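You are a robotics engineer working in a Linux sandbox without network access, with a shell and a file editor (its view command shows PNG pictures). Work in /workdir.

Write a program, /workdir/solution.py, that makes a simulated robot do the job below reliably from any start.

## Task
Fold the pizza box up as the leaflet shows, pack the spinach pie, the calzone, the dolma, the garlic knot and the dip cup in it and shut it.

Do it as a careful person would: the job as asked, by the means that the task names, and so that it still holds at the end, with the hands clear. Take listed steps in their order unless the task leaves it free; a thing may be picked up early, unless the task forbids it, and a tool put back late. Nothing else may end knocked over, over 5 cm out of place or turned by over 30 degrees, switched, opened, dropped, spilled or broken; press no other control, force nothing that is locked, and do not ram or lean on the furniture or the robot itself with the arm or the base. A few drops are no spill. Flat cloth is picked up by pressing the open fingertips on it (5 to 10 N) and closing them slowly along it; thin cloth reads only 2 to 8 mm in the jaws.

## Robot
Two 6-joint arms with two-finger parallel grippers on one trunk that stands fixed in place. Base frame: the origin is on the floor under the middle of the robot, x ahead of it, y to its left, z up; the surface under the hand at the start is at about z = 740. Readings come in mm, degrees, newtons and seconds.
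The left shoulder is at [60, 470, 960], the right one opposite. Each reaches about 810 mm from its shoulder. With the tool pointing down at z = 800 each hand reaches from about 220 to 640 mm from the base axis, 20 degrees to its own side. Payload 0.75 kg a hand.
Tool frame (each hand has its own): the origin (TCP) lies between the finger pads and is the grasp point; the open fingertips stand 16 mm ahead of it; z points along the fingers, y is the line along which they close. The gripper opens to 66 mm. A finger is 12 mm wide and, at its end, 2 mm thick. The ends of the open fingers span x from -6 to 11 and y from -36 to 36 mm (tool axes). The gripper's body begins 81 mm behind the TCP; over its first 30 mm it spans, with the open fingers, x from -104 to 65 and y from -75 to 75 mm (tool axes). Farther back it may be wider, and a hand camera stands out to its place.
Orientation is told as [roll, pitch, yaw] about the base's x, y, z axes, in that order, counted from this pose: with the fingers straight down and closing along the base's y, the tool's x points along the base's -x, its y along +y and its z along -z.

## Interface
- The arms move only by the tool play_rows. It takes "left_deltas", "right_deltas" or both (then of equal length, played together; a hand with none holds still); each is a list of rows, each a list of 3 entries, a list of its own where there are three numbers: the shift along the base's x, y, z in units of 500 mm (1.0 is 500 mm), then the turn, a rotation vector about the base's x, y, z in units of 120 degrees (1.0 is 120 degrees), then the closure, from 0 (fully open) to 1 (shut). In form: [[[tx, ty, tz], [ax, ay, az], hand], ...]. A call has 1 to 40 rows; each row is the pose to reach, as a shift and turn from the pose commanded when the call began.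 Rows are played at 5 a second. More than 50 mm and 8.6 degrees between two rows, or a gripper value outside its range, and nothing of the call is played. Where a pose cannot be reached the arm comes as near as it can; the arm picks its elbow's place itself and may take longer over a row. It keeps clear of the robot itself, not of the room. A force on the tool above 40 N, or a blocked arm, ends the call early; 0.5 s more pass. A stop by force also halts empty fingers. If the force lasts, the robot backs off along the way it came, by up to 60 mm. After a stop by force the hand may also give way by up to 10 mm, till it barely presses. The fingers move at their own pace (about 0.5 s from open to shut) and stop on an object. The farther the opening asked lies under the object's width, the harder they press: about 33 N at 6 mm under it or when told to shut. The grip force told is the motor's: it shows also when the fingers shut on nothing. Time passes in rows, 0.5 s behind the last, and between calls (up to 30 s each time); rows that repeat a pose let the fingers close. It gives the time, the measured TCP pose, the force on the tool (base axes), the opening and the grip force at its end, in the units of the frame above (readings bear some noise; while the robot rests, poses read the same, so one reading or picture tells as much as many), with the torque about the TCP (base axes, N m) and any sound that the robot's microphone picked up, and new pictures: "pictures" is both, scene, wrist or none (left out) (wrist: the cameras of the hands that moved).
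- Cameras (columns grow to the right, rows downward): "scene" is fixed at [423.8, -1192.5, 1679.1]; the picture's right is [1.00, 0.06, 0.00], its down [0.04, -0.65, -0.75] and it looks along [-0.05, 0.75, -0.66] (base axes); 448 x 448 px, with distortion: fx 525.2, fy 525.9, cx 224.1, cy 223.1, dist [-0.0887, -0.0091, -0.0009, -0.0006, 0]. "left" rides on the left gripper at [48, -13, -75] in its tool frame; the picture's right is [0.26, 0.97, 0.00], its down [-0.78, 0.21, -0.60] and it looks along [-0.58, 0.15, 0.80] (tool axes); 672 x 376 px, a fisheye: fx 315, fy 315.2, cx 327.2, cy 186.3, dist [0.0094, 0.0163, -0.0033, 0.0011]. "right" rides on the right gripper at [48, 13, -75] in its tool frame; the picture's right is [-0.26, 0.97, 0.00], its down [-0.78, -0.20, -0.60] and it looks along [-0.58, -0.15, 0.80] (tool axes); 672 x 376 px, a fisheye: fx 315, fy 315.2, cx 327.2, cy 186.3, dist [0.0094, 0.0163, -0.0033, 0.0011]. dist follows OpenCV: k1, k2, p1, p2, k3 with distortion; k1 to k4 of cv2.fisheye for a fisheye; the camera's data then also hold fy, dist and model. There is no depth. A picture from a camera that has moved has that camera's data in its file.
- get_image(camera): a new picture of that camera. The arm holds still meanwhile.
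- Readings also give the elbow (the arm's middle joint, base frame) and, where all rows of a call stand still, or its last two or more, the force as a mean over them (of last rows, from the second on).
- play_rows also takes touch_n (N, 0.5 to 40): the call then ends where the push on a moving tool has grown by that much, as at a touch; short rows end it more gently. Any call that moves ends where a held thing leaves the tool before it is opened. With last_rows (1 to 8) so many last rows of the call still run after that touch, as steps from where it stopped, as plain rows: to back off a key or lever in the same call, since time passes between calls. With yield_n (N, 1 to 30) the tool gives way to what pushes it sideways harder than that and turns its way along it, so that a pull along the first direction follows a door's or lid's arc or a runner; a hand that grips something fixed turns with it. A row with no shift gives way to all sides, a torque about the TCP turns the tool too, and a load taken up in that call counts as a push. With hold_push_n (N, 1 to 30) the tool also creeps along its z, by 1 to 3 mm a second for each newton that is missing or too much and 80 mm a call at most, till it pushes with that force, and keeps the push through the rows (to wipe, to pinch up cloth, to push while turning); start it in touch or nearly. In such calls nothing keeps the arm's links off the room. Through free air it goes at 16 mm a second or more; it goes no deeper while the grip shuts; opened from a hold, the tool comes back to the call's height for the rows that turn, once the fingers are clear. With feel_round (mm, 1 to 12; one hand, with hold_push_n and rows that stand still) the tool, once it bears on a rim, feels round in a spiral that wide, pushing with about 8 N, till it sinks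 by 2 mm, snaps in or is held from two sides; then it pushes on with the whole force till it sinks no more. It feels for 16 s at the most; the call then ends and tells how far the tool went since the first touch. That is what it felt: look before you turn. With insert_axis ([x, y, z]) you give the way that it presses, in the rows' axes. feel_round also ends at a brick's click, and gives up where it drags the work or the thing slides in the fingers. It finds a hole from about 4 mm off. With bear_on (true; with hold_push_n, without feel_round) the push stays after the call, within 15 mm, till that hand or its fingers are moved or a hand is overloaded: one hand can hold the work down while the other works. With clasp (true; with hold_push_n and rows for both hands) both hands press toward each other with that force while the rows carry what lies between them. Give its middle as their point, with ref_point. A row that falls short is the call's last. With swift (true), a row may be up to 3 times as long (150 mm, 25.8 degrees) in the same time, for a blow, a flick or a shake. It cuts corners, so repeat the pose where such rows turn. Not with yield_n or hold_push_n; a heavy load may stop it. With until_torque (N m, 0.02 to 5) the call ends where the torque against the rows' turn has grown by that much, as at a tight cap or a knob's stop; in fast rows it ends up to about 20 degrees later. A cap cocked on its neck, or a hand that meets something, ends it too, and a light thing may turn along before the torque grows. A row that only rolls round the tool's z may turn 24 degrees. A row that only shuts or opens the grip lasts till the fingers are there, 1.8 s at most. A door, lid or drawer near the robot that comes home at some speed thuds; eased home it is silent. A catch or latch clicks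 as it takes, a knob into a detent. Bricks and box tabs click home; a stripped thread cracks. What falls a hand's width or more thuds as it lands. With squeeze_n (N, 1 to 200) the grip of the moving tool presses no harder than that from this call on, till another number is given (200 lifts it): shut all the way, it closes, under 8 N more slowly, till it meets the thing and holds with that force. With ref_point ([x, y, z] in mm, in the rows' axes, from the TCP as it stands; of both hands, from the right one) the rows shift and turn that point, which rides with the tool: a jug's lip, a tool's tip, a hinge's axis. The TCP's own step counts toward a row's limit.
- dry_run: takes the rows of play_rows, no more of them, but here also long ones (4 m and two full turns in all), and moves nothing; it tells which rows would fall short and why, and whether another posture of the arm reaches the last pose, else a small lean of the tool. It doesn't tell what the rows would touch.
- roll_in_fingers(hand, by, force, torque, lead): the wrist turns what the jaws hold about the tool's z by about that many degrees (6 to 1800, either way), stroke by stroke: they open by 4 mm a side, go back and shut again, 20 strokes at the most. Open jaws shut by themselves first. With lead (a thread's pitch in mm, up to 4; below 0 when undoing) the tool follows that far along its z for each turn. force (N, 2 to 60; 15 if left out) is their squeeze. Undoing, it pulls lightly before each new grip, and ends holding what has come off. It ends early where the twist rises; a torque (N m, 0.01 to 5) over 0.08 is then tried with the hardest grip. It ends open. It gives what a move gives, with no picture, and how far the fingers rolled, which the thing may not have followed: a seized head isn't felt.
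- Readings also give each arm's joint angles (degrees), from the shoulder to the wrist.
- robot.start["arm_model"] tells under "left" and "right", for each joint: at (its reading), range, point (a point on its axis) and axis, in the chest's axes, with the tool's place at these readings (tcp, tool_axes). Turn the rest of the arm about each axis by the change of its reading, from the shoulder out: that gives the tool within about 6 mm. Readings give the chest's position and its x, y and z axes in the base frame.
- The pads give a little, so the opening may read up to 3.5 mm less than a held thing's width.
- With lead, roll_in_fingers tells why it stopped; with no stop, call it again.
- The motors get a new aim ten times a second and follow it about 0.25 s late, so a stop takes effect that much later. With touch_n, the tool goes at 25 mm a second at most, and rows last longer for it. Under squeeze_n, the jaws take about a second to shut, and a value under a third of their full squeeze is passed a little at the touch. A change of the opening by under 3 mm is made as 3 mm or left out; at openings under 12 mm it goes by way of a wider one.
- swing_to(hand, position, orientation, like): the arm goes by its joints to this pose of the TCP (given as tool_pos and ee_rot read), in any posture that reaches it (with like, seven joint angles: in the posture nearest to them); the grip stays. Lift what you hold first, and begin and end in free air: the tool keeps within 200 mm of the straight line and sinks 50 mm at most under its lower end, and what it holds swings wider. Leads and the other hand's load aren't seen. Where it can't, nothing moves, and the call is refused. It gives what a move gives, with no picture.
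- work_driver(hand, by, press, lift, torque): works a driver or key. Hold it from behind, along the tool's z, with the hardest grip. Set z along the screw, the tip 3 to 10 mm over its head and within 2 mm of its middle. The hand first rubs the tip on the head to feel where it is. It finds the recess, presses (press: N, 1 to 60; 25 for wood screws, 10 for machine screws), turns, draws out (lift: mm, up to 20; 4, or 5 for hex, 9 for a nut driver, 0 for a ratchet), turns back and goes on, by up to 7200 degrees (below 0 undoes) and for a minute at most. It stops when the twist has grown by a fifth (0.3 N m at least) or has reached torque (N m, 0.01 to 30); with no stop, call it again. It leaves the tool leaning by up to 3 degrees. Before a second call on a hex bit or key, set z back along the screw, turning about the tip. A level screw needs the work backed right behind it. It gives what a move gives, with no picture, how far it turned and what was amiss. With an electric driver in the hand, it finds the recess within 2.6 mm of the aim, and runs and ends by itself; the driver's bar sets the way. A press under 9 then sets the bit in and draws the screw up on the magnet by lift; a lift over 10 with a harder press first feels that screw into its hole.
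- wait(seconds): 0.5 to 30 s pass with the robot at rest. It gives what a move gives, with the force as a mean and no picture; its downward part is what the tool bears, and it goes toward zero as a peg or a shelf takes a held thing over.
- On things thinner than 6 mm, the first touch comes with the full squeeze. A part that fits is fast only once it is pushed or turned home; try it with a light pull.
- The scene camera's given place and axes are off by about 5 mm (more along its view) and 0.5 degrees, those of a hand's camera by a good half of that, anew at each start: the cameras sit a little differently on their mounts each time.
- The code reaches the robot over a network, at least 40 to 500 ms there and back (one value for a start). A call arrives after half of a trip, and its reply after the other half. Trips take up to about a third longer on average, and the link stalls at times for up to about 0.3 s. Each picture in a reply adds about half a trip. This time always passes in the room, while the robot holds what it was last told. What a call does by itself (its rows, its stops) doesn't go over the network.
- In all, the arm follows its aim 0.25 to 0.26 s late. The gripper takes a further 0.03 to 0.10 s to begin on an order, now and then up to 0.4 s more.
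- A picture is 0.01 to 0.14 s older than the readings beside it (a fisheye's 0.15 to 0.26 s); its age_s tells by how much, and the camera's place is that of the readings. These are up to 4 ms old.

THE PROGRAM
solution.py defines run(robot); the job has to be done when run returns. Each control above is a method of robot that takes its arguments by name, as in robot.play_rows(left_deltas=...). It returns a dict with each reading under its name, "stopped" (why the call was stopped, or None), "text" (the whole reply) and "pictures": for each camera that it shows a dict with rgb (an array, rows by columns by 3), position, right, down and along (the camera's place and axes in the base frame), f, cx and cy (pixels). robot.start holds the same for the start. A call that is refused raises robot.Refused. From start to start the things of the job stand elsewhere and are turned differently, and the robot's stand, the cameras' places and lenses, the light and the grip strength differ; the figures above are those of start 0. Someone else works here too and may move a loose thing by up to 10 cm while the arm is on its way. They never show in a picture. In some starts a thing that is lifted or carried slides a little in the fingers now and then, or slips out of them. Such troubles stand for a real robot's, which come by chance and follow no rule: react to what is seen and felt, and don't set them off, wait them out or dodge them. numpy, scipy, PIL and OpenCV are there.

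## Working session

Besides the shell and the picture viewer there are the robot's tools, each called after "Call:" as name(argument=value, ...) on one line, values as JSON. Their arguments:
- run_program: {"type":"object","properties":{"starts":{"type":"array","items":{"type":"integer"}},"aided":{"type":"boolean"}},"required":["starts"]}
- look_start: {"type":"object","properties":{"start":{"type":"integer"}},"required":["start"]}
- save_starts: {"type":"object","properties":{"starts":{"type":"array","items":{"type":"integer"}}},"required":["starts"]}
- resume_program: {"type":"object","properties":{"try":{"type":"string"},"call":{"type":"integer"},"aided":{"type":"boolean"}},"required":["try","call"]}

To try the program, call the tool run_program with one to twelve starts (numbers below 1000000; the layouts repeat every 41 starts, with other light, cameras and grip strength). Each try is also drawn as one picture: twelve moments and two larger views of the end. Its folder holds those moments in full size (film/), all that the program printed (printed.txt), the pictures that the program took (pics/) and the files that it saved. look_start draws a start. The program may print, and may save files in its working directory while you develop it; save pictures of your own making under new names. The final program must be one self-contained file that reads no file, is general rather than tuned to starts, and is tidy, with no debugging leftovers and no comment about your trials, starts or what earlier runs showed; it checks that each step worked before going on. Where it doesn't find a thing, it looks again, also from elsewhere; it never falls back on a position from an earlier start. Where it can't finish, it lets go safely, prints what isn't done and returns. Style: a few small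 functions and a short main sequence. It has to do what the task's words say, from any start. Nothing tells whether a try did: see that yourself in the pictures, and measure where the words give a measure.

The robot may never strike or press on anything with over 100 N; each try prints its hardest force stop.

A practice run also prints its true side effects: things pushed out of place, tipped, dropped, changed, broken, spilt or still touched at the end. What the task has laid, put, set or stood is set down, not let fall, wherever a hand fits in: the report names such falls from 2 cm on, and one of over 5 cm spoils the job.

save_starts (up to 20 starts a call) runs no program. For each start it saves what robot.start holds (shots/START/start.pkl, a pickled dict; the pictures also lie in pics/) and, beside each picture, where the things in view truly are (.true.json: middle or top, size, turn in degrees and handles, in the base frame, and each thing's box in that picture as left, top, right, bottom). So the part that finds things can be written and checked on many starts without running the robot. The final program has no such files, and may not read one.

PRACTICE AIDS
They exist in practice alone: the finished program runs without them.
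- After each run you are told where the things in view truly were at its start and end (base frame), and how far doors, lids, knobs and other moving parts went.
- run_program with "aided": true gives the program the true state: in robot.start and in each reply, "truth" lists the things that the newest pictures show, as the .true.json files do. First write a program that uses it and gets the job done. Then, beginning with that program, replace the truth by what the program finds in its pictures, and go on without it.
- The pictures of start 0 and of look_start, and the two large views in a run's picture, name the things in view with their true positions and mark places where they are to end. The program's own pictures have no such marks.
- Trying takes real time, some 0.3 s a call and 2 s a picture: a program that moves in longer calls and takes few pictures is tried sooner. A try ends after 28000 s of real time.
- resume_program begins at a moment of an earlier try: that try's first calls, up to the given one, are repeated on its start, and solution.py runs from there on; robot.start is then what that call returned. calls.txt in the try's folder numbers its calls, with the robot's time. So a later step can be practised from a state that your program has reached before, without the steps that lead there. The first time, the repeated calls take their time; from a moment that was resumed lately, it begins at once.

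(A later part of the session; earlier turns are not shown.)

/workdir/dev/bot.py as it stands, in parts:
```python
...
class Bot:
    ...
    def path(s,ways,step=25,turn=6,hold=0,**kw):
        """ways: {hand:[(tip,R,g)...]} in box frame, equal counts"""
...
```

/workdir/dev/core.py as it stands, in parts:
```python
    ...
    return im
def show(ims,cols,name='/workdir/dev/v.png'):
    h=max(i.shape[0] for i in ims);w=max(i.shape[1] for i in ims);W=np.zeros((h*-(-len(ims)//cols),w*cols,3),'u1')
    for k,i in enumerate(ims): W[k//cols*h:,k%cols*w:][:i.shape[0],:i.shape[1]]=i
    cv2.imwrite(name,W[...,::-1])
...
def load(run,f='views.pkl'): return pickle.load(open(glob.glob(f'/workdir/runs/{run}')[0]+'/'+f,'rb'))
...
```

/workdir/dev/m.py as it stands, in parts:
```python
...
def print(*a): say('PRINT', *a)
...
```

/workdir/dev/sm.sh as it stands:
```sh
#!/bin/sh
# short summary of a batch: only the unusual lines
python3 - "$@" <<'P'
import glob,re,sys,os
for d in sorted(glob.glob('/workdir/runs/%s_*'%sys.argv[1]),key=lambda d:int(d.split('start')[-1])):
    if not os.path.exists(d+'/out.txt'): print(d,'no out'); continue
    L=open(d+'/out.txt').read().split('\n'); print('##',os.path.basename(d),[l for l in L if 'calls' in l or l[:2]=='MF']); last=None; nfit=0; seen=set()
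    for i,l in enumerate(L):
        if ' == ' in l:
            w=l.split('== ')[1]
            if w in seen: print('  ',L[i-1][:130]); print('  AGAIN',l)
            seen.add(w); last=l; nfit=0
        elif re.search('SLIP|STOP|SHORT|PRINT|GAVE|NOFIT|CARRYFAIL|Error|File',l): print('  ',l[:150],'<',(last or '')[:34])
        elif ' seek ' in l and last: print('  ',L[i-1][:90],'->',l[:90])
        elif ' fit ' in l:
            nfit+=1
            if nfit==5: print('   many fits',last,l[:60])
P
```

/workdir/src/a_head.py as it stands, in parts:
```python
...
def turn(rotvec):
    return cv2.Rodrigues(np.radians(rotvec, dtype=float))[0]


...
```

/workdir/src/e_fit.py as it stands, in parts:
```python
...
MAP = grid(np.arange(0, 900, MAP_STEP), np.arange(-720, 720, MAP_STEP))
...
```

Call:
run_program(starts=[2,11,13,6,15,16,17,18], aided=true)

```text
start 2: the program ran to its end; ended at 1709 s after 564 calls; force stops 1, the hardest at 40 N; side effects: none; picture: runs/070_start2/film.png
truly, at the start (base frame, mm): pizza box middle [424.0, -93.0, 741.0], turned 10.0 degrees; spinach pie middle [465.0, 349.0, 751.0], turned 19.0 degrees; pizza box inside top [424.0, -91.0, 743.0], turned 10.0 degrees; calzone middle [365.0, 438.0, 751.0], turned -133.0 degrees; dolma middle [399.0, -416.0, 750.0], turned 166.0 degrees; garlic knot middle [533.0, -368.0, 751.0], turned -11.0 degrees; dip cup middle [581.0, 284.0, 752.0], turned 60.0 degrees; pizza box left lid wing middle [278.0, 126.0, 741.0], turned to 0.0 degrees (shut 90.0, open 0.0); pizza box lid middle [383.0, 141.0, 741.0], turned to 0.0 degrees (shut 90.0, open 0.0); pizza box left front ear middle [331.0, -233.0, 741.0], turned to -0.0 degrees (shut 90.0, open 0.0); pizza box back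 wall middle [403.0, 27.0, 741.0], turned to -0.0 degrees (shut 90.0, open 0.0); pizza box left back ear middle [289.0, 6.0, 741.0], turned to 0.0 degrees (shut 90.0, open 0.0); pizza box front wall middle [445.0, -212.0, 741.0], turned to -0.0 degrees (shut 90.0, open 0.0); pizza box wall top middle [450.0, -240.0, 741.0], turned to -0.0 degrees (shut 90.0, open 0.0); pizza box left side middle [310.0, -113.0, 741.0], turned to 0.0 degrees (shut 90.0, open 0.0); pizza box inner wall middle [454.0, -267.0, 741.0], turned to 0.0 degrees (shut 90.0, open 0.0)
truly, at the end (base frame, mm): pizza box wall top middle [395.0, -120.0, 791.0], turned to 89.6 degrees (shut 90.0, open 0.0); pizza box front wall middle [394.0, -124.0, 766.0], turned to 89.4 degrees (shut 90.0, open 0.0); pizza box inner wall middle [395.0, -116.0, 766.0], turned to 89.5 degrees (shut 90.0, open 0.0); pizza box lid flap middle [395.0, -112.0, 768.0], turned to 86.6 degrees (shut 90.0, open 0.0); pizza box back wall middle [402.0, 71.0, 766.0], turned to 87.5 degrees (shut 90.0, open 0.0)
truly, parts that move: pizza box left lid wing turns from 90 (shut) to 0 (open) degrees: 0 at the start, 0 to 163.1 on the way, 97 at the end; pizza box lid turns from 90 (shut) to 0 (open) degrees: 0 at the start, -1.6 to 93.1 on the way, 93.1 at the end; pizza box left front ear turns from 90 (shut) to 0 (open) degrees: -0 at the start, -70.3 to 147.4 on the way, 89.6 at the end; pizza box back wall turns from 90 (shut) to 0 (open) degrees: -0 at the start, -2.3 to 90.7 on the way, 87.5 at the end; pizza box left back ear turns from 90 (shut) to 0 (open) degrees: 0 at the start, -70.2 to 157.8 on the way, 89.9 at the end; pizza box front wall turns from 90 (shut) to 0 (open) degrees: -0 at the start, -0 to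 90.5 on the way, 89.4 at the end; pizza box wall top turns from 90 (shut) to 0 (open) degrees: -0 at the start, -0.1 to 98 on the way, 89.6 at the end; pizza box left side turns from 90 (shut) to 0 (open) degrees: 0 at the start, 0 to 158.2 on the way, 90.2 at the end

start 11: the program ran to its end; ended at 1460 s after 517 calls; force stops 0; side effects: none; picture: runs/070_start11/film.png
truly, at the start (base frame, mm): pizza box middle [434.0, 74.0, 741.0], turned -161.0 degrees; spinach pie middle [351.0, 392.0, 751.0], turned -57.0 degrees; pizza box inside top [434.0, 72.0, 743.0], turned -161.0 degrees; calzone middle [315.0, 310.0, 751.0], turned 176.0 degrees; dolma middle [665.0, -366.0, 750.0], turned -13.0 degrees; garlic knot middle [357.0, -465.0, 751.0], turned -100.0 degrees; dip cup middle [610.0, 393.0, 752.0], turned 83.0 degrees; pizza box inner wall middle [377.0, 241.0, 741.0], turned to 0.0 degrees (shut 90.0, open 0.0); pizza box wall top middle [386.0, 215.0, 741.0], turned to -0.0 degrees (shut 90.0, open 0.0); pizza box front wall middle [395.0, 189.0, 741.0], turned to -0.0 degrees (shut 90.0, open 0.0); pizza box right front ear middle [285.0, 152.0, 741.0], turned to -0.0 degrees (shut 90.0, open 0.0); pizza box left front ear middle [504.0, 227.0, 741.0], turned to -0.0 degrees (shut 90.0, open 0.0); pizza box right side middle [324.0, 36.0, 741.0], turned to 0.0 degrees (shut 90.0, open 0.0); pizza box left side middle [544.0, 111.0, 741.0], turned to 0.0 degrees (shut 90.0, open 0.0); pizza box right back ear middle [363.0, -78.0, 741.0], turned to 0.0 degrees (shut 90.0, open 0.0); pizza box right lid wing middle [410.0, -188.0, 741.0], turned to 0.0 degrees (shut 90.0, open 0.0)
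truly, at the end (base frame, mm): pizza box middle [401.0, 20.0, 741.0], turned -178.0 degrees; pizza box inside top [401.0, 18.0, 743.0], turned -178.0 degrees; pizza box wall top middle [397.0, 113.0, 790.0], turned to 91.8 degrees (shut 90.0, open 0.0); pizza box front wall middle [397.0, 117.0, 766.0], turned to 89.4 degrees (shut 90.0, open 0.0); pizza box inner wall middle [397.0, 110.0, 766.0], turned to 87.4 degrees (shut 90.0, open 0.0); pizza box lid flap middle [398.0, 105.0, 764.0], turned to 85.3 degrees (shut 90.0, open 0.0); pizza box back wall middle [404.0, -78.0, 766.0], turned to 87.6 degrees (shut 90.0, open 0.0)
truly, parts that move: pizza box inner wall turns from 90 (shut) to 0 (open) degrees: 0 at the start, 0 to 110.4 on the way, 87.4 at the end; pizza box wall top turns from 90 (shut) to 0 (open) degrees: -0 at the start, -0 to 97.9 on the way, 91.8 at the end; pizza box front wall turns from 90 (shut) to 0 (open) degrees: -0 at the start, -0 to 90.6 on the way, 89.4 at the end; pizza box right front ear turns from 90 (shut) to 0 (open) degrees: -0 at the start, -63.7 to 147.1 on the way, 89.6 at the end; pizza box left front ear turns from 90 (shut) to 0 (open) degrees: -0 at the start, -75.1 to 149.2 on the way, 89.6 at the end; pizza box right side turns from 90 (shut) to 0 (open) degrees: 0 at the start, 0 to 156.2 on the way, 89.8 at the end; pizza box left side turns from 90 (shut) to 0 (open) degrees: 0 at the start, 0 to 159.8 on the way, 89.9 at the end; pizza box right back ear turns from 90 (shut) to 0 (open) degrees: 0 at the start, -63.6 to 158.2 on the way, 89.6 at the end

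start 13: the program ran to its end; ended at 1620 s after 590 calls; force stops 0; side effects: none; picture: runs/070_start13/film.png
truly, at the start (base frame, mm): pizza box middle [450.0, 120.0, 741.0], turned 159.0 degrees; spinach pie middle [388.0, 413.0, 751.0], turned -156.0 degrees; pizza box inside top [449.0, 118.0, 743.0], turned 159.0 degrees; calzone middle [539.0, 420.0, 751.0], turned 38.0 degrees; dolma middle [263.0, -266.0, 750.0], turned 171.0 degrees; garlic knot middle [387.0, -412.0, 751.0], turned 159.0 degrees; dip cup middle [416.0, 506.0, 752.0], turned -161.0 degrees; pizza box right front ear middle [385.0, 275.0, 741.0], turned to -0.0 degrees (shut 90.0, open 0.0); pizza box wall top middle [503.0, 259.0, 741.0], turned to -0.0 degrees (shut 90.0, open 0.0); pizza box inner wall middle [512.0, 285.0, 741.0], turned to 0.0 degrees (shut 90.0, open 0.0); pizza box front wall middle [493.0, 233.0, 741.0], turned to -0.0 degrees (shut 90.0, open 0.0); pizza box right side middle [341.0, 160.0, 741.0], turned to 0.0 degrees (shut 90.0, open 0.0); pizza box right lid wing middle [266.0, -68.0, 741.0], turned to 0.0 degrees (shut 90.0, open 0.0); pizza box right back ear middle [299.0, 47.0, 741.0], turned to 0.0 degrees (shut 90.0, open 0.0); pizza box lid middle [367.0, -102.0, 741.0], turned to 0.0 degrees (shut 90.0, open 0.0); pizza box back wall middle [407.0, 6.0, 741.0], turned to -0.0 degrees (shut 90.0, open 0.0)
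truly, at the end (base frame, mm): pizza box middle [400.0, 30.0, 741.0], turned -178.0 degrees; pizza box inside top [400.0, 29.0, 743.0], turned -178.0 degrees; pizza box wall top middle [396.0, 124.0, 791.0], turned to 90.4 degrees (shut 90.0, open 0.0); pizza box front wall middle [396.0, 127.0, 766.0], turned to 89.4 degrees (shut 90.0, open 0.0); pizza box inner wall middle [397.0, 120.0, 766.0], turned to 88.8 degrees (shut 90.0, open 0.0); pizza box lid flap middle [397.0, 115.0, 767.0], turned to 86.2 degrees (shut 90.0, open 0.0); pizza box back wall middle [405.0, -67.0, 766.0], turned to 87.6 degrees (shut 90.0, open 0.0)
truly, parts that move: pizza box right front ear turns from 90 (shut) to 0 (open) degrees: -0 at the start, -69.4 to 147 on the way, 89.6 at the end; pizza box wall top turns from 90 (shut) to 0 (open) degrees: -0 at the start, -0 to 97.7 on the way, 90.4 at the end; pizza box inner wall turns from 90 (shut) to 0 (open) degrees: 0 at the start, 0 to 109.5 on the way, 88.8 at the end; pizza box front wall turns from 90 (shut) to 0 (open) degrees: -0 at the start, -0 to 90.5 on the way, 89.4 at the end; pizza box right side turns from 90 (shut) to 0 (open) degrees: 0 at the start, 0 to 158 on the way, 89.9 at the end; pizza box right lid wing turns from 90 (shut) to 0 (open) degrees: 0 at the start, 0 to 159.3 on the way, 94.7 at the end; pizza box right back ear turns from 90 (shut) to 0 (open) degrees: 0 at the start, -69.3 to 157.9 on the way, 90 at the end; pizza box lid turns from 90 (shut) to 0 (open) degrees: 0 at the start, -1.5 to 93.5 on the way, 93.5 at the end

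start 6: the program ran to its end; ended at 1562 s after 549 calls; force stops 0; side effects: none; picture: runs/070_start6/film.png
truly, at the start (base frame, mm): pizza box middle [360.0, 45.0, 741.0], turned -5.0 degrees; spinach pie middle [592.0, 396.0, 751.0], turned -105.0 degrees; pizza box inside top [360.0, 47.0, 743.0], turned -5.0 degrees; calzone middle [573.0, 222.0, 751.0], turned -27.0 degrees; dolma middle [286.0, -213.0, 750.0], turned 4.0 degrees; garlic knot middle [409.0, -245.0, 751.0], turned 5.0 degrees; dip cup middle [233.0, 489.0, 752.0], turned 110.0 degrees; pizza box right lid wing middle [486.0, 276.0, 741.0], turned to 0.0 degrees (shut 90.0, open 0.0); pizza box lid flap middle [388.0, 393.0, 741.0], turned to 0.0 degrees (shut 90.0, open 0.0); pizza box lid middle [379.0, 282.0, 741.0], turned to 0.0 degrees (shut 90.0, open 0.0); pizza box front wall middle [350.0, -76.0, 741.0], turned to -0.0 degrees (shut 90.0, open 0.0); pizza box wall top middle [348.0, -103.0, 741.0], turned to -0.0 degrees (shut 90.0, open 0.0); pizza box inner wall middle [346.0, -131.0, 741.0], turned to 0.0 degrees (shut 90.0, open 0.0); pizza box right back ear middle [486.0, 156.0, 741.0], turned to 0.0 degrees (shut 90.0, open 0.0); pizza box left front ear middle [235.0, -67.0, 741.0], turned to -0.0 degrees (shut 90.0, open 0.0); pizza box right front ear middle [466.0, -86.0, 741.0], turned to -0.0 degrees (shut 90.0, open 0.0)
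truly, at the end (base frame, mm): pizza box wall top middle [394.0, -123.0, 791.0], turned to 89.5 degrees (shut 90.0, open 0.0); pizza box front wall middle [394.0, -127.0, 766.0], turned to 89.4 degrees (shut 90.0, open 0.0); pizza box inner wall middle [394.0, -120.0, 766.0], turned to 89.7 degrees (shut 90.0, open 0.0); leaflet middle [631.0, -200.0, 873.0], turned -79.0 degrees; pizza box back wall middle [406.0, 67.0, 766.0], turned to 87.8 degrees (shut 90.0, open 0.0); pizza box lid middle [401.0, -23.0, 787.0], turned to 94.2 degrees (shut 90.0, open 0.0)
truly, parts that move: pizza box right lid wing turns from 90 (shut) to 0 (open) degrees: 0 at the start, 0 to 162.5 on the way, 96.3 at the end; pizza box lid flap turns from 90 (shut) to 0 (open) degrees: 0 at the start, 0 to 122.8 on the way, 85.6 at the end; pizza box lid turns from 90 (shut) to 0 (open) degrees: 0 at the start, -1.7 to 94.2 on the way, 94.2 at the end; pizza box front wall turns from 90 (shut) to 0 (open) degrees: -0 at the start, -0 to 90.6 on the way, 89.4 at the end; pizza box wall top turns from 90 (shut) to 0 (open) degrees: -0 at the start, -0.1 to 97.9 on the way, 89.5 at the end; pizza box inner wall turns from 90 (shut) to 0 (open) degrees: 0 at the start, -0.1 to 109.8 on the way, 89.7 at the end; pizza box right back ear turns from 90 (shut) to 0 (open) degrees: 0 at the start, -73.3 to 155.6 on the way, 89.7 at the end; pizza box left front ear turns from 90 (shut) to 0 (open) degrees: -0 at the start, -61.7 to 146.9 on the way, 89.6 at the end

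start 15: the program ran to its end; ended at 1723 s after 561 calls; force stops 1, the hardest at 40 N; side effects: none; picture: runs/070_start15/film.png
truly, at the start (base frame, mm): pizza box middle [378.0, -35.0, 741.0], turned -148.0 degrees; spinach pie middle [311.0, 402.0, 751.0], turned 125.0 degrees; pizza box inside top [379.0, -36.0, 743.0], turned -148.0 degrees; calzone middle [338.0, 260.0, 751.0], turned -15.0 degrees; dolma middle [351.0, -422.0, 750.0], turned -127.0 degrees; garlic knot middle [265.0, -296.0, 751.0], turned 60.0 degrees; dip cup middle [417.0, 359.0, 752.0], turned -119.0 degrees; pizza box left front ear middle [413.0, 130.0, 741.0], turned to -0.0 degrees (shut 90.0, open 0.0); pizza box inner wall middle [285.0, 116.0, 741.0], turned to 0.0 degrees (shut 90.0, open 0.0); pizza box wall top middle [300.0, 92.0, 741.0], turned to -0.0 degrees (shut 90.0, open 0.0); pizza box front wall middle [314.0, 69.0, 741.0], turned to -0.0 degrees (shut 90.0, open 0.0); pizza box right side middle [279.0, -96.0, 741.0], turned to 0.0 degrees (shut 90.0, open 0.0); pizza box left side middle [477.0, 26.0, 741.0], turned to 0.0 degrees (shut 90.0, open 0.0); pizza box right front ear middle [215.0, 9.0, 741.0], turned to -0.0 degrees (shut 90.0, open 0.0); pizza box right back ear middle [342.0, -198.0, 741.0], turned to 0.0 degrees (shut 90.0, open 0.0); pizza box back wall middle [442.0, -138.0, 741.0], turned to -0.0 degrees (shut 90.0, open 0.0)
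truly, at the end (base frame, mm): pizza box middle [407.0, 33.0, 741.0], turned -178.0 degrees; pizza box wall top middle [403.0, 127.0, 791.0], turned to 88.3 degrees (shut 90.0, open 0.0); pizza box front wall middle [402.0, 130.0, 766.0], turned to 89.4 degrees (shut 90.0, open 0.0); pizza box lid flap middle [403.0, 118.0, 764.0], turned to 85.3 degrees (shut 90.0, open 0.0); pizza box back wall middle [411.0, -64.0, 766.0], turned to 87.6 degrees (shut 90.0, open 0.0)
truly, parts that move: pizza box left front ear turns from 90 (shut) to 0 (open) degrees: -0 at the start, -74.8 to 149.1 on the way, 89.6 at the end; pizza box inner wall turns from 90 (shut) to 0 (open) degrees: 0 at the start, 0 to 111.5 on the way, 90.9 at the end; pizza box wall top turns from 90 (shut) to 0 (open) degrees: -0 at the start, -0 to 97.9 on the way, 88.3 at the end; pizza box front wall turns from 90 (shut) to 0 (open) degrees: -0 at the start, -0 to 90.6 on the way, 89.4 at the end; pizza box right side turns from 90 (shut) to 0 (open) degrees: 0 at the start, 0 to 157 on the way, 90.8 at the end; pizza box left side turns from 90 (shut) to 0 (open) degrees: 0 at the start, 0 to 159.7 on the way, 90 at the end; pizza box right front ear turns from 90 (shut) to 0 (open) degrees: -0 at the start, -66.2 to 148.4 on the way, 89.6 at the end; pizza box right back ear turns from 90 (shut) to 0 (open) degrees: 0 at the start, -66.2 to 157.9 on the way, 90 at the end

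start 16: the program ran to its end; ended at 1621 s after 546 calls; force stops 0; side effects: none; picture: runs/070_start16/film.png
truly, at the start (base frame, mm): pizza box middle [264.0, 84.0, 741.0], turned 171.0 degrees; spinach pie middle [300.0, 414.0, 751.0], turned 173.0 degrees; pizza box inside top [263.0, 83.0, 743.0], turned 171.0 degrees; calzone middle [526.0, 278.0, 751.0], turned 51.0 degrees; dolma middle [438.0, -219.0, 750.0], turned -84.0 degrees; garlic knot middle [301.0, -360.0, 751.0], turned 60.0 degrees; dip cup middle [436.0, 434.0, 752.0], turned 51.0 degrees; pizza box left back ear middle [360.0, -52.0, 741.0], turned to 0.0 degrees (shut 90.0, open 0.0); pizza box back wall middle [245.0, -35.0, 741.0], turned to -0.0 degrees (shut 90.0, open 0.0); pizza box left lid wing middle [333.0, -169.0, 741.0], turned to 0.0 degrees (shut 90.0, open 0.0); pizza box left side middle [378.0, 67.0, 741.0], turned to 0.0 degrees (shut 90.0, open 0.0); pizza box lid middle [228.0, -150.0, 741.0], turned to 0.0 degrees (shut 90.0, open 0.0); pizza box left front ear middle [397.0, 188.0, 741.0], turned to -0.0 degrees (shut 90.0, open 0.0); pizza box inner wall middle [290.0, 259.0, 741.0], turned to 0.0 degrees (shut 90.0, open 0.0); pizza box wall top middle [286.0, 232.0, 741.0], turned to -0.0 degrees (shut 90.0, open 0.0); leaflet middle [656.0, -65.0, 873.0], turned -81.0 degrees
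truly, at the end (base frame, mm): pizza box middle [393.0, 29.0, 741.0], turned -177.0 degrees; pizza box inside top [393.0, 27.0, 743.0], turned -177.0 degrees; pizza box wall top middle [388.0, 122.0, 791.0], turned to 88.1 degrees (shut 90.0, open 0.0); pizza box front wall middle [388.0, 126.0, 766.0], turned to 89.4 degrees (shut 90.0, open 0.0); pizza box inner wall middle [388.0, 118.0, 767.0], turned to 91.0 degrees (shut 90.0, open 0.0); pizza box lid flap middle [388.0, 114.0, 764.0], turned to 85.3 degrees (shut 90.0, open 0.0); pizza box back wall middle [399.0, -69.0, 766.0], turned to 87.6 degrees (shut 90.0, open 0.0)
truly, parts that move: pizza box left back ear turns from 90 (shut) to 0 (open) degrees: 0 at the start, -75.7 to 157.2 on the way, 89.6 at the end; pizza box back wall turns from 90 (shut) to 0 (open) degrees: -0 at the start, -4 to 90.7 on the way, 87.6 at the end; pizza box left lid wing turns from 90 (shut) to 0 (open) degrees: 0 at the start, 0 to 162.1 on the way, 96.1 at the end; pizza box left side turns from 90 (shut) to 0 (open) degrees: 0 at the start, 0 to 160 on the way, 89.9 at the end; pizza box lid turns from 90 (shut) to 0 (open) degrees: 0 at the start, -2.8 to 94.4 on the way, 94.4 at the end; pizza box left front ear turns from 90 (shut) to 0 (open) degrees: -0 at the start, -75.7 to 147.1 on the way, 89.6 at the end; pizza box inner wall turns from 90 (shut) to 0 (open) degrees: 0 at the start, -0.1 to 109.1 on the way, 91 at the end; pizza box wall top turns from 90 (shut) to 0 (open) degrees: -0 at the start, -0 to 97.9 on the way, 88.1 at the end

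start 17: the program ran to its end; ended at 1378 s after 486 calls; force stops 0; side effects: none; picture: runs/070_start17/film.png
truly, at the start (base frame, mm): pizza box middle [401.0, 27.0, 741.0], turned 174.0 degrees; spinach pie middle [291.0, 466.0, 751.0], turned 17.0 degrees; pizza box inside top [401.0, 25.0, 743.0], turned 174.0 degrees; calzone middle [441.0, 393.0, 751.0], turned 115.0 degrees; dolma middle [274.0, -411.0, 750.0], turned 109.0 degrees; garlic knot middle [549.0, -384.0, 751.0], turned 44.0 degrees; dip cup middle [644.0, 393.0, 752.0], turned 50.0 degrees; pizza box wall top middle [417.0, 175.0, 741.0], turned to -0.0 degrees (shut 90.0, open 0.0); pizza box inner wall middle [420.0, 202.0, 741.0], turned to 0.0 degrees (shut 90.0, open 0.0); pizza box front wall middle [414.0, 147.0, 741.0], turned to -0.0 degrees (shut 90.0, open 0.0); pizza box right front ear middle [299.0, 161.0, 741.0], turned to -0.0 degrees (shut 90.0, open 0.0); pizza box back wall middle [388.0, -94.0, 741.0], turned to -0.0 degrees (shut 90.0, open 0.0); pizza box right back ear middle [273.0, -81.0, 741.0], turned to 0.0 degrees (shut 90.0, open 0.0); pizza box right side middle [286.0, 39.0, 741.0], turned to 0.0 degrees (shut 90.0, open 0.0); pizza box lid middle [376.0, -209.0, 741.0], turned to 0.0 degrees (shut 90.0, open 0.0); pizza box left front ear middle [530.0, 136.0, 741.0], turned to -0.0 degrees (shut 90.0, open 0.0)
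truly, at the end (base frame, mm): pizza box middle [399.0, 29.0, 741.0], turned -178.0 degrees; pizza box wall top middle [395.0, 122.0, 791.0], turned to 89.1 degrees (shut 90.0, open 0.0); pizza box front wall middle [394.0, 126.0, 766.0], turned to 89.4 degrees (shut 90.0, open 0.0); pizza box inner wall middle [395.0, 118.0, 766.0], turned to 90.0 degrees (shut 90.0, open 0.0); pizza box lid flap middle [395.0, 114.0, 764.0], turned to 85.3 degrees (shut 90.0, open 0.0); pizza box back wall middle [403.0, -69.0, 766.0], turned to 87.6 degrees (shut 90.0, open 0.0)
truly, parts that move: pizza box wall top turns from 90 (shut) to 0 (open) degrees: -0 at the start, -0 to 97.9 on the way, 89.1 at the end; pizza box inner wall turns from 90 (shut) to 0 (open) degrees: 0 at the start, 0 to 109.4 on the way, 90 at the end; pizza box front wall turns from 90 (shut) to 0 (open) degrees: -0 at the start, -0 to 90.5 on the way, 89.4 at the end; pizza box right front ear turns from 90 (shut) to 0 (open) degrees: -0 at the start, -64.7 to 147.2 on the way, 89.6 at the end; pizza box back wall turns from 90 (shut) to 0 (open) degrees: -0 at the start, -3 to 90.7 on the way, 87.6 at the end; pizza box right back ear turns from 90 (shut) to 0 (open) degrees: 0 at the start, -64.7 to 157.5 on the way, 89.5 at the end; pizza box right side turns from 90 (shut) to 0 (open) degrees: 0 at the start, 0 to 156.5 on the way, 90.5 at the end; pizza box lid turns from 90 (shut) to 0 (open) degrees: 0 at the start, -1.9 to 94.4 on the way, 94.4 at the end

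start 18: the program ran to its end; ended at 1425 s after 498 calls; force stops 0; side effects: none; picture: runs/070_start18/film.png
truly, at the start (base frame, mm): pizza box middle [323.0, -1.0, 741.0], turned -178.0 degrees; spinach pie middle [406.0, 321.0, 751.0], turned -44.0 degrees; pizza box inside top [323.0, -2.0, 743.0], turned -178.0 degrees; calzone middle [240.0, 374.0, 751.0], turned -152.0 degrees; dolma middle [417.0, -403.0, 750.0], turned 75.0 degrees; garlic knot middle [303.0, -433.0, 751.0], turned 19.0 degrees; dip cup middle [542.0, -91.0, 752.0], turned 115.0 degrees; pizza box front wall middle [318.0, 121.0, 741.0], turned to -0.0 degrees (shut 90.0, open 0.0); pizza box wall top middle [317.0, 148.0, 741.0], turned to -0.0 degrees (shut 90.0, open 0.0); pizza box left front ear middle [434.0, 127.0, 741.0], turned to -0.0 degrees (shut 90.0, open 0.0); pizza box inner wall middle [315.0, 176.0, 741.0], turned to 0.0 degrees (shut 90.0, open 0.0); pizza box left lid wing middle [439.0, -236.0, 741.0], turned to 0.0 degrees (shut 90.0, open 0.0); pizza box left side middle [439.0, 4.0, 741.0], turned to 0.0 degrees (shut 90.0, open 0.0); pizza box right front ear middle [202.0, 117.0, 741.0], turned to -0.0 degrees (shut 90.0, open 0.0); pizza box right side middle [207.0, -5.0, 741.0], turned to 0.0 degrees (shut 90.0, open 0.0); pizza box lid flap middle [337.0, -349.0, 741.0], turned to 0.0 degrees (shut 90.0, open 0.0)
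truly, at the end (base frame, mm): pizza box middle [404.0, 35.0, 741.0], turned -177.0 degrees; pizza box inside top [404.0, 33.0, 743.0], turned -177.0 degrees; pizza box wall top middle [399.0, 128.0, 791.0], turned to 88.8 degrees (shut 90.0, open 0.0); pizza box front wall middle [399.0, 132.0, 766.0], turned to 89.4 degrees (shut 90.0, open 0.0); pizza box inner wall middle [399.0, 124.0, 767.0], turned to 90.3 degrees (shut 90.0, open 0.0); pizza box lid flap middle [399.0, 120.0, 769.0], turned to 86.6 degrees (shut 90.0, open 0.0); pizza box back wall middle [409.0, -63.0, 766.0], turned to 87.5 degrees (shut 90.0, open 0.0)
truly, parts that move: pizza box front wall turns from 90 (shut) to 0 (open) degrees: -0 at the start, -0 to 90.5 on the way, 89.4 at the end; pizza box wall top turns from 90 (shut) to 0 (open) degrees: -0 at the start, -0 to 97.9 on the way, 88.8 at the end; pizza box left front ear turns from 90 (shut) to 0 (open) degrees: -0 at the start, -75.2 to 148.2 on the way, 89.6 at the end; pizza box inner wall turns from 90 (shut) to 0 (open) degrees: 0 at the start, 0 to 110 on the way, 90.3 at the end; pizza box left lid wing turns from 90 (shut) to 0 (open) degrees: 0 at the start, 0 to 156.3 on the way, 93 at the end; pizza box left side turns from 90 (shut) to 0 (open) degrees: 0 at the start, 0 to 159.8 on the way, 90 at the end; pizza box right front ear turns from 90 (shut) to 0 (open) degrees: -0 at the start, -64.4 to 148.3 on the way, 89.6 at the end; pizza box right side turns from 90 (shut) to 0 (open) degrees: 0 at the start, 0 to 156.4 on the way, 90.1 at the end
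```

```bash
cd /workdir; sh dev/sm.sh 070; grep -h '^edge' runs/070_*/out.txt | tr '\n' ' '; cat > dev/lf.py <<'P'
import pickle,glob,sys,numpy as np
for d in sorted(sum([glob.glob('/workdir/runs/%s_*'%r) for r in sys.argv[1:]],[])):
    t=pickle.load(open(d+'/tape.pkl','rb')); last=None; out=[]
    for n,k,r in t:
        for x in r.get('truth',[]):
            if x['name']=='leaflet':
                c=np.r_[x['centre'][:2],x['yaw']]
                if last is None or abs(c-last[1]).max()>1: out.append('%s..%d:%s'%(last[0] if last else '',n,np.int32(c).tolist()))
                last=(n,c)
    print(d[14:],*out)
P
python3 dev/lf.py 069 070
```

```text
## 070_start2 ['MF 70 0.0 0.0 0.0 0.0', '564 calls 1136 s real']
   159 STOP stopped in row 5 (right hand): the force on the tool passed its limit at 40 N (the readings are from after the < 143 == fold the near side up
   PRINT fold the near side up: stopped in row 5 (right hand): the force on the tool passed its limit at 40 N (the readings are from after the stop); the < 143 == fold the near side up
   168 fit 468 0.000 [440 99 -1.] [ 3.8 0.6 -0 ] ns=16/16 nfe=0/0 nbe=1/0
  AGAIN 168 == fold the near side up
## 070_start6 ['MF 67 0.0 0.0 0.0 0.537', '549 calls 1075 s real']
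   PRINT pack the spinach pie: the box has been moved < 445 == pack the spinach pie
   461 NOFIT 7 0.413 [394 26 -0.] [126.7 -41.5 -0.8] < 445 == pack the spinach pie
   461 fit 413 0.003 [268 71 1.] [0.3 3.9 0.3]
  AGAIN 461 == pack the spinach pie
## 070_start11 ['MF 68 0.0 0.0 0.0 0.0', '517 calls 1014 s real']
   many fits 17 == bring the blank within reach 112 fit 463 0.000 [427 108 1.] [-4 5.5 0 ]
## 070_start13 ['MF 82 0.0 0.0 0.0 0.0', '590 calls 1114 s real']
   many fits 17 == bring the blank within reach 138 fit 2061 0.001 [411 135 -3.] [ 1.5 -1 0.1]
   471 see dip c [417 502 0.] 0.00 d=0 [-57 -73.]  -> 484 seek ('dip ', 476, 572, 0)
## 070_start15 ['MF 74 0.0 0.0 0.0 0.0', '561 calls 1120 s real']
   89 NOFIT 81 0.111 [400 135 0.] [ 16.7 30.6 -14.7] < 17 == bring the blank within reach
   many fits 17 == bring the blank within reach 153 fit 1987 0.002 [402 136 2.] [-0.1 -1.5 0.2]
   172 STOP stopped in row 5 (left hand): the force on the tool passed its limit at 40 N (the readings are from after the  < 156 == fold the near side up
   PRINT fold the near side up: stopped in row 5 (left hand): the force on the tool passed its limit at 40 N (the readings are from after the stop); the  < 156 == fold the near side up
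   181 fit 445 0.001 [402 136 1.] [-0.4 -2.1 0.1] ns=11/13 nfe=2/0 nbe=1/0
  AGAIN 181 == fold the near side up
   381 SLIP [-5 13 2.] < 365 == fold the flap up
## 070_start16 ['MF 72 0.0 0.0 0.0 0.0', '546 calls 1093 s real']
   349 SLIP [-6 15 3.] < 333 == fold the flap up
## 070_start17 ['MF 62 0.0 0.0 0.0 0.0', '486 calls 972 s real']
   290 SLIP [-5 13 3.] < 259 == fold the flap up
## 070_start18 ['MF 60 0.0 0.0 0.0 0.0', '498 calls 987 s real']
edge 268.0 edge 224.0 edge 176.0 edge 140.0 edge 220.0 edge 184.0 edge 276.0 edge 180.0 069_start0 ..14:[739, -232, -70]
069_start10 ..13:[695, -104, -74]
069_start11 ..455:[788, -39, -71]
069_start13 ..19:[761, 160, -86]
069_start14 ..3:[659, 27, -77] 51..177:[669, 28, -79]
069_start2 ..51:[743, -92, -77]
069_start6 ..12:[638, -61, -84] 69..172:[643, -63, -86] 428..437:[607, -154, -78] 437..444:[607, -170, -78] 454..467:[607, -172, -78] 482..516:[612, -173, -79]
069_start7 ..308:[734, -167, -108]
070_start11 ..396:[788, -39, -71]
070_start13 ..19:[761, 160, -86]
070_start15 ..503:[729, 80, -88]
070_start16 ..1:[656, -65, -81]
070_start17 ..164:[713, -4, -91]
070_start18 ..61:[721, 66, -87]
070_start2 ..51:[743, -92, -77]
070_start6 ..12:[638, -61, -84] 69..172:[644, -63, -86] 443..452:[516, -216, -60] 453..454:[580, -198, -67] 461..497:[628, -199, -78] 501..546:[631, -200, -79]
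```

```bash
cd /workdir; awk '$1>=425 && $1<=470' runs/070_start6/out.txt | cut -c1-170; awk '$1>=436 && $1<=458' runs/070_start6/log.txt | grep -v '^ '; python3 - <<'P'
import pickle
t=pickle.load(open('runs/070_start6/tape.pkl','rb'))
for n,k,r in t:
    if 428<=n<=458:
        T={x['name']:x for x in r.get('truth',[])}
        print(n,k,r.get('time'),[(a[:9],T[a]['centre'],T[a].get('yaw'),T[a].get('tilt')) for a in ('leaflet','pizza box') if a in T],r.get('left_wrist_force'),r.get('right_wrist_force'),r.get('heard') or '')
P
ls runs/070_start6/pics | tail -75 | head -40 | tr '\n' ' '
```

```text
425 see dip c [344 53 0.] 0.87 d=4 [0 4.] 
428 fit 552 0.000 [394 26 -0.] [1.7 5 0.6] nfe=85/90
428 == pack the garlic knot
430 see garli [402 450 0.] 0.82 d=2 [-1 3.] 
431 see garli [402 450 0.] 0.81 d=1 [-0 4.] 
441 carry garli r cost 12 [397 60 -0.] w 48.8
442 see garli [398 61 0.] 0.78 d=1 [2 4.] 
445 fit 555 0.000 [394 26 -0.] [1.9 4.8 0.7] nfe=85/90
445 == pack the spinach pie
447 see spina [ 599 -390 285.] 0.90 d=4 [7 6.] 
448 see spina [ 598 -392 285.] 0.90 d=1 [6 4.] 
461 NOFIT 7 0.413 [394 26 -0.] [126.7 -41.5 -0.8]
461 fit 413 0.003 [268 71 1.] [0.3 3.9 0.3]
461 == pack the spinach pie
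437 F [397 60 33.] e[-1.4 -1.4 0.2] F[0 0 0.] w39.8 
439 F [397 60 8.] e[-1.7 -1.1 -0.6] F[0 0 0.] w39.8 
440 F [397 60 8.] e[-1.9 -0.9 -1.1] F[0 0 0.] w48.8 
441 F [397 60 68.] e[-1.7 -1.2 -1.8] F[0 0 0.] w48.8 
442 F [397 60 83.] e[-1.9 -0.8 -1.1] F[0 0 0.] w65.8 
443 F [ 0 170 170.] e[-1.8 1.5 0.2] F[0 0 0.] w65.8 
444 K [ -0 -330 170.] e[ 0.3 0.3 -0.5] F[0 0 0.] w66.0 
446 F [330 420 240.] e[0.6 0.4 0.8] F[0 0 0.] w65.8 
447 K [ 596 -388 79.] e[-0.5 -1.4 -0.3] F[0 0 0.] w66.0 
448 K [ 599 -390 36.] e[-0.1 0.4 -1 ] F[0 0 0.] w66.0 
449 K [ 599 -390 4.] e[-1.6 0.1 -1.1] F[0 0 0.] w66.0 
450 K [ 599 -390 4.] e[-0.4 0.4 -1.5] F[0 0 0.] w39.4 
451 K [ 599 -390 64.] e[ 1.1 1.2 -0.7] F[0 0 0.] w39.4 
452 K [436 -9 68.] e[ 2.9 -0.9 0.3] F[0 0 0.] w39.4 
454 K [ 599 -390 19.] e[ 0.3 -0.5 -0.7] F[0 0 0.] w39.4 
455 K [ 599 -390 4.] e[-1 -0.7 -1.5] F[0 0 0.] w39.4 
456 K [ 599 -390 4.] e[-2 -1 -1.5] F[0 0 0.] w63.4 
457 K [ 599 -390 64.] e[1.1 0.3 0.3] F[0 0 0.] w64.2 
458 K [ 599 -390 109.] e[ 1.1 0.4 -0.9] F[0 0 0.] w64.2 
428 get_image None [('pizza box', [392.0, -21.0, 741.0], 1.0, 0)] None None 
429 play_rows 1196.6 [('leaflet', [644.0, -63.0, 873.0], -86.0, 0), ('pizza box', [392.0, -21.0, 741.0], 1.0, 0)] [5.4, -0.1, -0.6] [-1.6, -2.0, -0.4] 
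430 play_rows 1201.4 [('pizza box', [392.0, -21.0, 741.0], 1.0, 0)] [3.8, -0.8, 0.1] [4.6, 0.7, -1.3] 
431 play_rows 1203.1 [('pizza box', [392.0, -21.0, 741.0], 1.0, 0)] [3.5, -0.3, -0.6] [1.6, 0.4, 2.2] 
432 play_rows 1205.0 [('pizza box', [392.0, -21.0, 741.0], 1.0, 0)] [3.4, -1.3, -1.3] [1.2, 0.0, 2.2] 
433 play_rows 1208.8 [('pizza box', [392.0, -21.0, 741.0], 1.0, 0)] [3.9, -0.4, -0.5] [-0.4, -0.2, 3.5] 
434 play_rows 1210.6 [('pizza box', [392.0, -21.0, 741.0], 1.0, 0)] [3.0, -0.1, 0.8] [0.8, -0.3, -4.5] 
435 play_rows 1215.0 [('leaflet', [644.0, -63.0, 873.0], -86.0, 0), ('pizza box', [392.0, -21.0, 741.0], 1.0, 0)] [2.2, -0.6, -0.9] [-1.0, -1.9, 1.3] 
436 get_image None [('leaflet', [644.0, -63.0, 873.0], -86.0, 0), ('pizza box', [392.0, -21.0, 741.0], 1.0, 0)] None None 
437 play_rows 1217.0 [('leaflet', [644.0, -63.0, 873.0], -86.0, 0), ('pizza box', [392.0, -21.0, 741.0], 1.0, 0)] [2.7, -0.7, -1.4] [1.1, 1.2, 1.3] 
438 get_image None [('leaflet', [644.0, -63.0, 873.0], -86.0, 0), ('pizza box', [392.0, -21.0, 741.0], 1.0, 0)] None None 
439 play_rows 1219.1 [('leaflet', [644.0, -63.0, 873.0], -86.0, 0), ('pizza box', [392.0, -21.0, 741.0], 1.0, 0)] [2.5, -0.7, 0.1] [0.6, 0.5, 2.0] 
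440 play_rows 1220.5 [('leaflet', [644.0, -63.0, 873.0], -86.0, 0), ('pizza box', [392.0, -21.0, 741.0], 1.0, 0)] [2.5, -0.2, 0.2] [0.4, 0.2, 2.3] 
441 play_rows 1221.9 [('leaflet', [644.0, -63.0, 873.0], -86.0, 0), ('pizza box', [392.0, -21.0, 741.0], 1.0, 0)] [2.4, -0.7, 0.0] [0.3, -0.1, -3.4] 
442 play_rows 1223.3 [('pizza box', [392.0, -21.0, 741.0], 1.0, 0)] [2.1, -0.8, -1.1] [0.2, 0.4, -3.4] 
443 play_rows 1227.9 [('leaflet', [644.0, -63.0, 873.0], -86.0, 0), ('pizza box', [392.0, -21.0, 741.0], 1.0, 0)] [0.8, -0.2, -0.6] [0.6, 1.3, -1.5] 
444 play_rows 1233.7 [('pizza box', [392.0, -21.0, 741.0], 1.0, 0)] [0.3, -0.2, 1.5] [1.5, 1.6, -1.0] 
445 get_image None [('pizza box', [392.0, -21.0, 741.0], 1.0, 0)] None None 
446 play_rows 1239.3 [('pizza box', [392.0, -21.0, 741.0], 1.0, 0)] [-0.2, 0.4, 2.5] [6.0, 1.4, -0.2] 
447 play_rows 1245.2 [('pizza box', [392.0, -21.0, 741.0], 1.0, 0)] [-6.7, 0.5, 1.9] [4.7, 0.6, -1.1] 
448 play_rows 1247.9 [('pizza box', [392.0, -21.0, 741.0], 1.0, 0)] [1.3, -0.7, 1.8] [4.4, 0.6, -0.9] 
449 play_rows 1250.4 [('pizza box', [392.0, -21.0, 741.0], 1.0, 0)] [-2.1, 0.4, 3.6] [4.1, 1.7, -0.4] 
450 play_rows 1254.2 [('pizza box', [392.0, -21.0, 741.0], 1.0, 0)] [1.5, 0.1, 4.9] [4.4, 0.4, 0.1] 
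451 play_rows 1256.0 [('pizza box', [392.0, -21.0, 741.0], 1.0, 0)] [4.4, -0.4, -3.4] [2.9, 0.5, 0.2] 
452 play_rows 1264.3 [('leaflet', [516.0, -216.0, 893.0], -60.0, 15), ('pizza box', [267.0, -68.0, 741.0], 0.0, 0)] [-6.4, 9.6, 0.4] [2.6, -0.2, 0.0] 
453 get_image None [('leaflet', [516.0, -216.0, 893.0], -60.0, 15), ('pizza box', [267.0, -68.0, 741.0], 0.0, 0)] None None 
454 play_rows 1272.8 [('leaflet', [580.0, -198.0, 873.0], -67.0, 0), ('pizza box', [267.0, -67.0, 741.0], 0.0, 0)] [0.7, 0.7, 1.7] [1.5, 1.4, -0.9] 
455 play_rows 1274.4 [('leaflet', [580.0, -198.0, 873.0], -67.0, 0), ('pizza box', [267.0, -67.0, 741.0], 0.0, 0)] [-0.8, 0.4, 3.6] [2.9, -0.6, -0.3] 
456 play_rows 1276.0 [('leaflet', [580.0, -198.0, 873.0], -67.0, 0), ('pizza box', [267.0, -67.0, 741.0], 0.0, 0)] [-6.2, 1.2, 8.4] [1.9, -0.2, 0.0] 
457 play_rows 1277.6 [('leaflet', [580.0, -198.0, 873.0], -67.0, 0), ('pizza box', [267.0, -67.0, 741.0], 0.0, 0)] [0.1, 0.2, -3.5] [1.3, 0.0, -0.1] 
458 play_rows 1279.8 [('leaflet', [580.0, -198.0, 873.0], -67.0, 0), ('pizza box', [267.0, -67.0, 741.0], 0.0, 0)] [1.6, -0.2, -3.7] [1.3, -0.4, 1.1] 
479_right.png 480_right.json 480_right.png 481_left.json 481_left.png 482_scene.json 482_scene.png 484_left.json 484_left.png 485_left.json 485_left.png 490_scene.json 490_scene.png 496_right.json 496_right.png 497_left.json 497_left.png 498_scene.json 498_scene.png 500_scene.json 500_scene.png 502_scene.json 502_scene.png 506_scene.json 506_scene.png 509_scene.json 509_scene.png 512_right.json 512_right.png 513_left.json 513_left.png 514_scene.json 514_scene.png 516_left.json 516_left.png 517_left.json 517_left.png 523_scene.json 523_scene.png 525_scene.json 
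```

```bash
cd /workdir; python3 - <<'P'
import pickle,glob,numpy as np
seen={}
for d in sorted(glob.glob('runs/0[4-7]*_*')):
    try: t=pickle.load(open(d+'/tape.pkl','rb'))
    except Exception: continue
    s=int(d.split('start')[-1])
    for row in t:
        r=row[-1]
        L=[x for x in r.get('truth',[]) if x['name']=='leaflet'] if isinstance(r,dict) else []
        if L and s not in seen: seen[s]=L[0]
print(seen[6])
print({s:(np.int32(x['centre'][:2]).tolist(),int(x['yaw'])) for s,x in sorted(seen.items())})
P
cat > dev/gm.py <<'P'
import sys; sys.path.insert(0,'/workdir/dev')
from core import *
ims=[]
for d in sorted(glob.glob('/workdir/runs/070_start*'))+sorted(glob.glob('/workdir/runs/069_start*')):
    job,n,st=pickle.load(open(sorted(glob.glob(d+'/stage*.pkl'))[0],'rb'))
    im=np.repeat(np.uint8(job.ground)[...,None]*200,3,2).copy()
    for row in pickle.load(open(d+'/tape.pkl','rb')):
        L=[x for x in row[-1].get('truth',[]) if x['name']=='leaflet']
        if L:
            L=L[0];a,b=L['size'][:2];P=(np.array([(a,b,0),(a,-b,0),(-a,-b,0),(-a,b,0)])/2@turn(L['yaw']*Z).T+[*L['centre'][:2],0])*[1,job.mirror,1]
            cv2.polylines(im,[np.int32((P-MAP[0,0])[:,1::-1]/4)],True,(255,0,0));break
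    im=im[::-1,::-1].copy();cv2.putText(im,d[14:],(5,215),0,.5,(255,255,0));ims.append(np.pad(im,((2,2),(2,2),(0,0)),constant_values=90))
show(ims,4)
P
python3 dev/gm.py
```

```text
{'name': 'leaflet', 'centre': [638.0, -61.0, 873.0], 'size': [420.0, 193.0, 265.0], 'yaw': -84.0, 'tilt': 0, 'foot_top_z': [740.0, 1005.0]}
{0: ([739, -232], -70), 1: ([738, -89], -71), 2: ([743, -92], -77), 3: ([652, -51], -82), 4: ([746, 15], -93), 5: ([755, -64], -78), 6: ([638, -61], -84), 7: ([734, -167], -108), 8: ([752, 18], -97), 9: ([743, 46], -93), 10: ([695, -104], -74), 11: ([788, -39], -71), 12: ([699, -13], -101), 13: ([761, 160], -86), 14: ([659, 27], -77), 15: ([729, 80], -88), 16: ([656, -65], -81), 17: ([713, -4], -91), 18: ([721, 66], -87), 19: ([754, -29], -75), 22: ([670, -46], -82), 25: ([809, 95], -99)}
```

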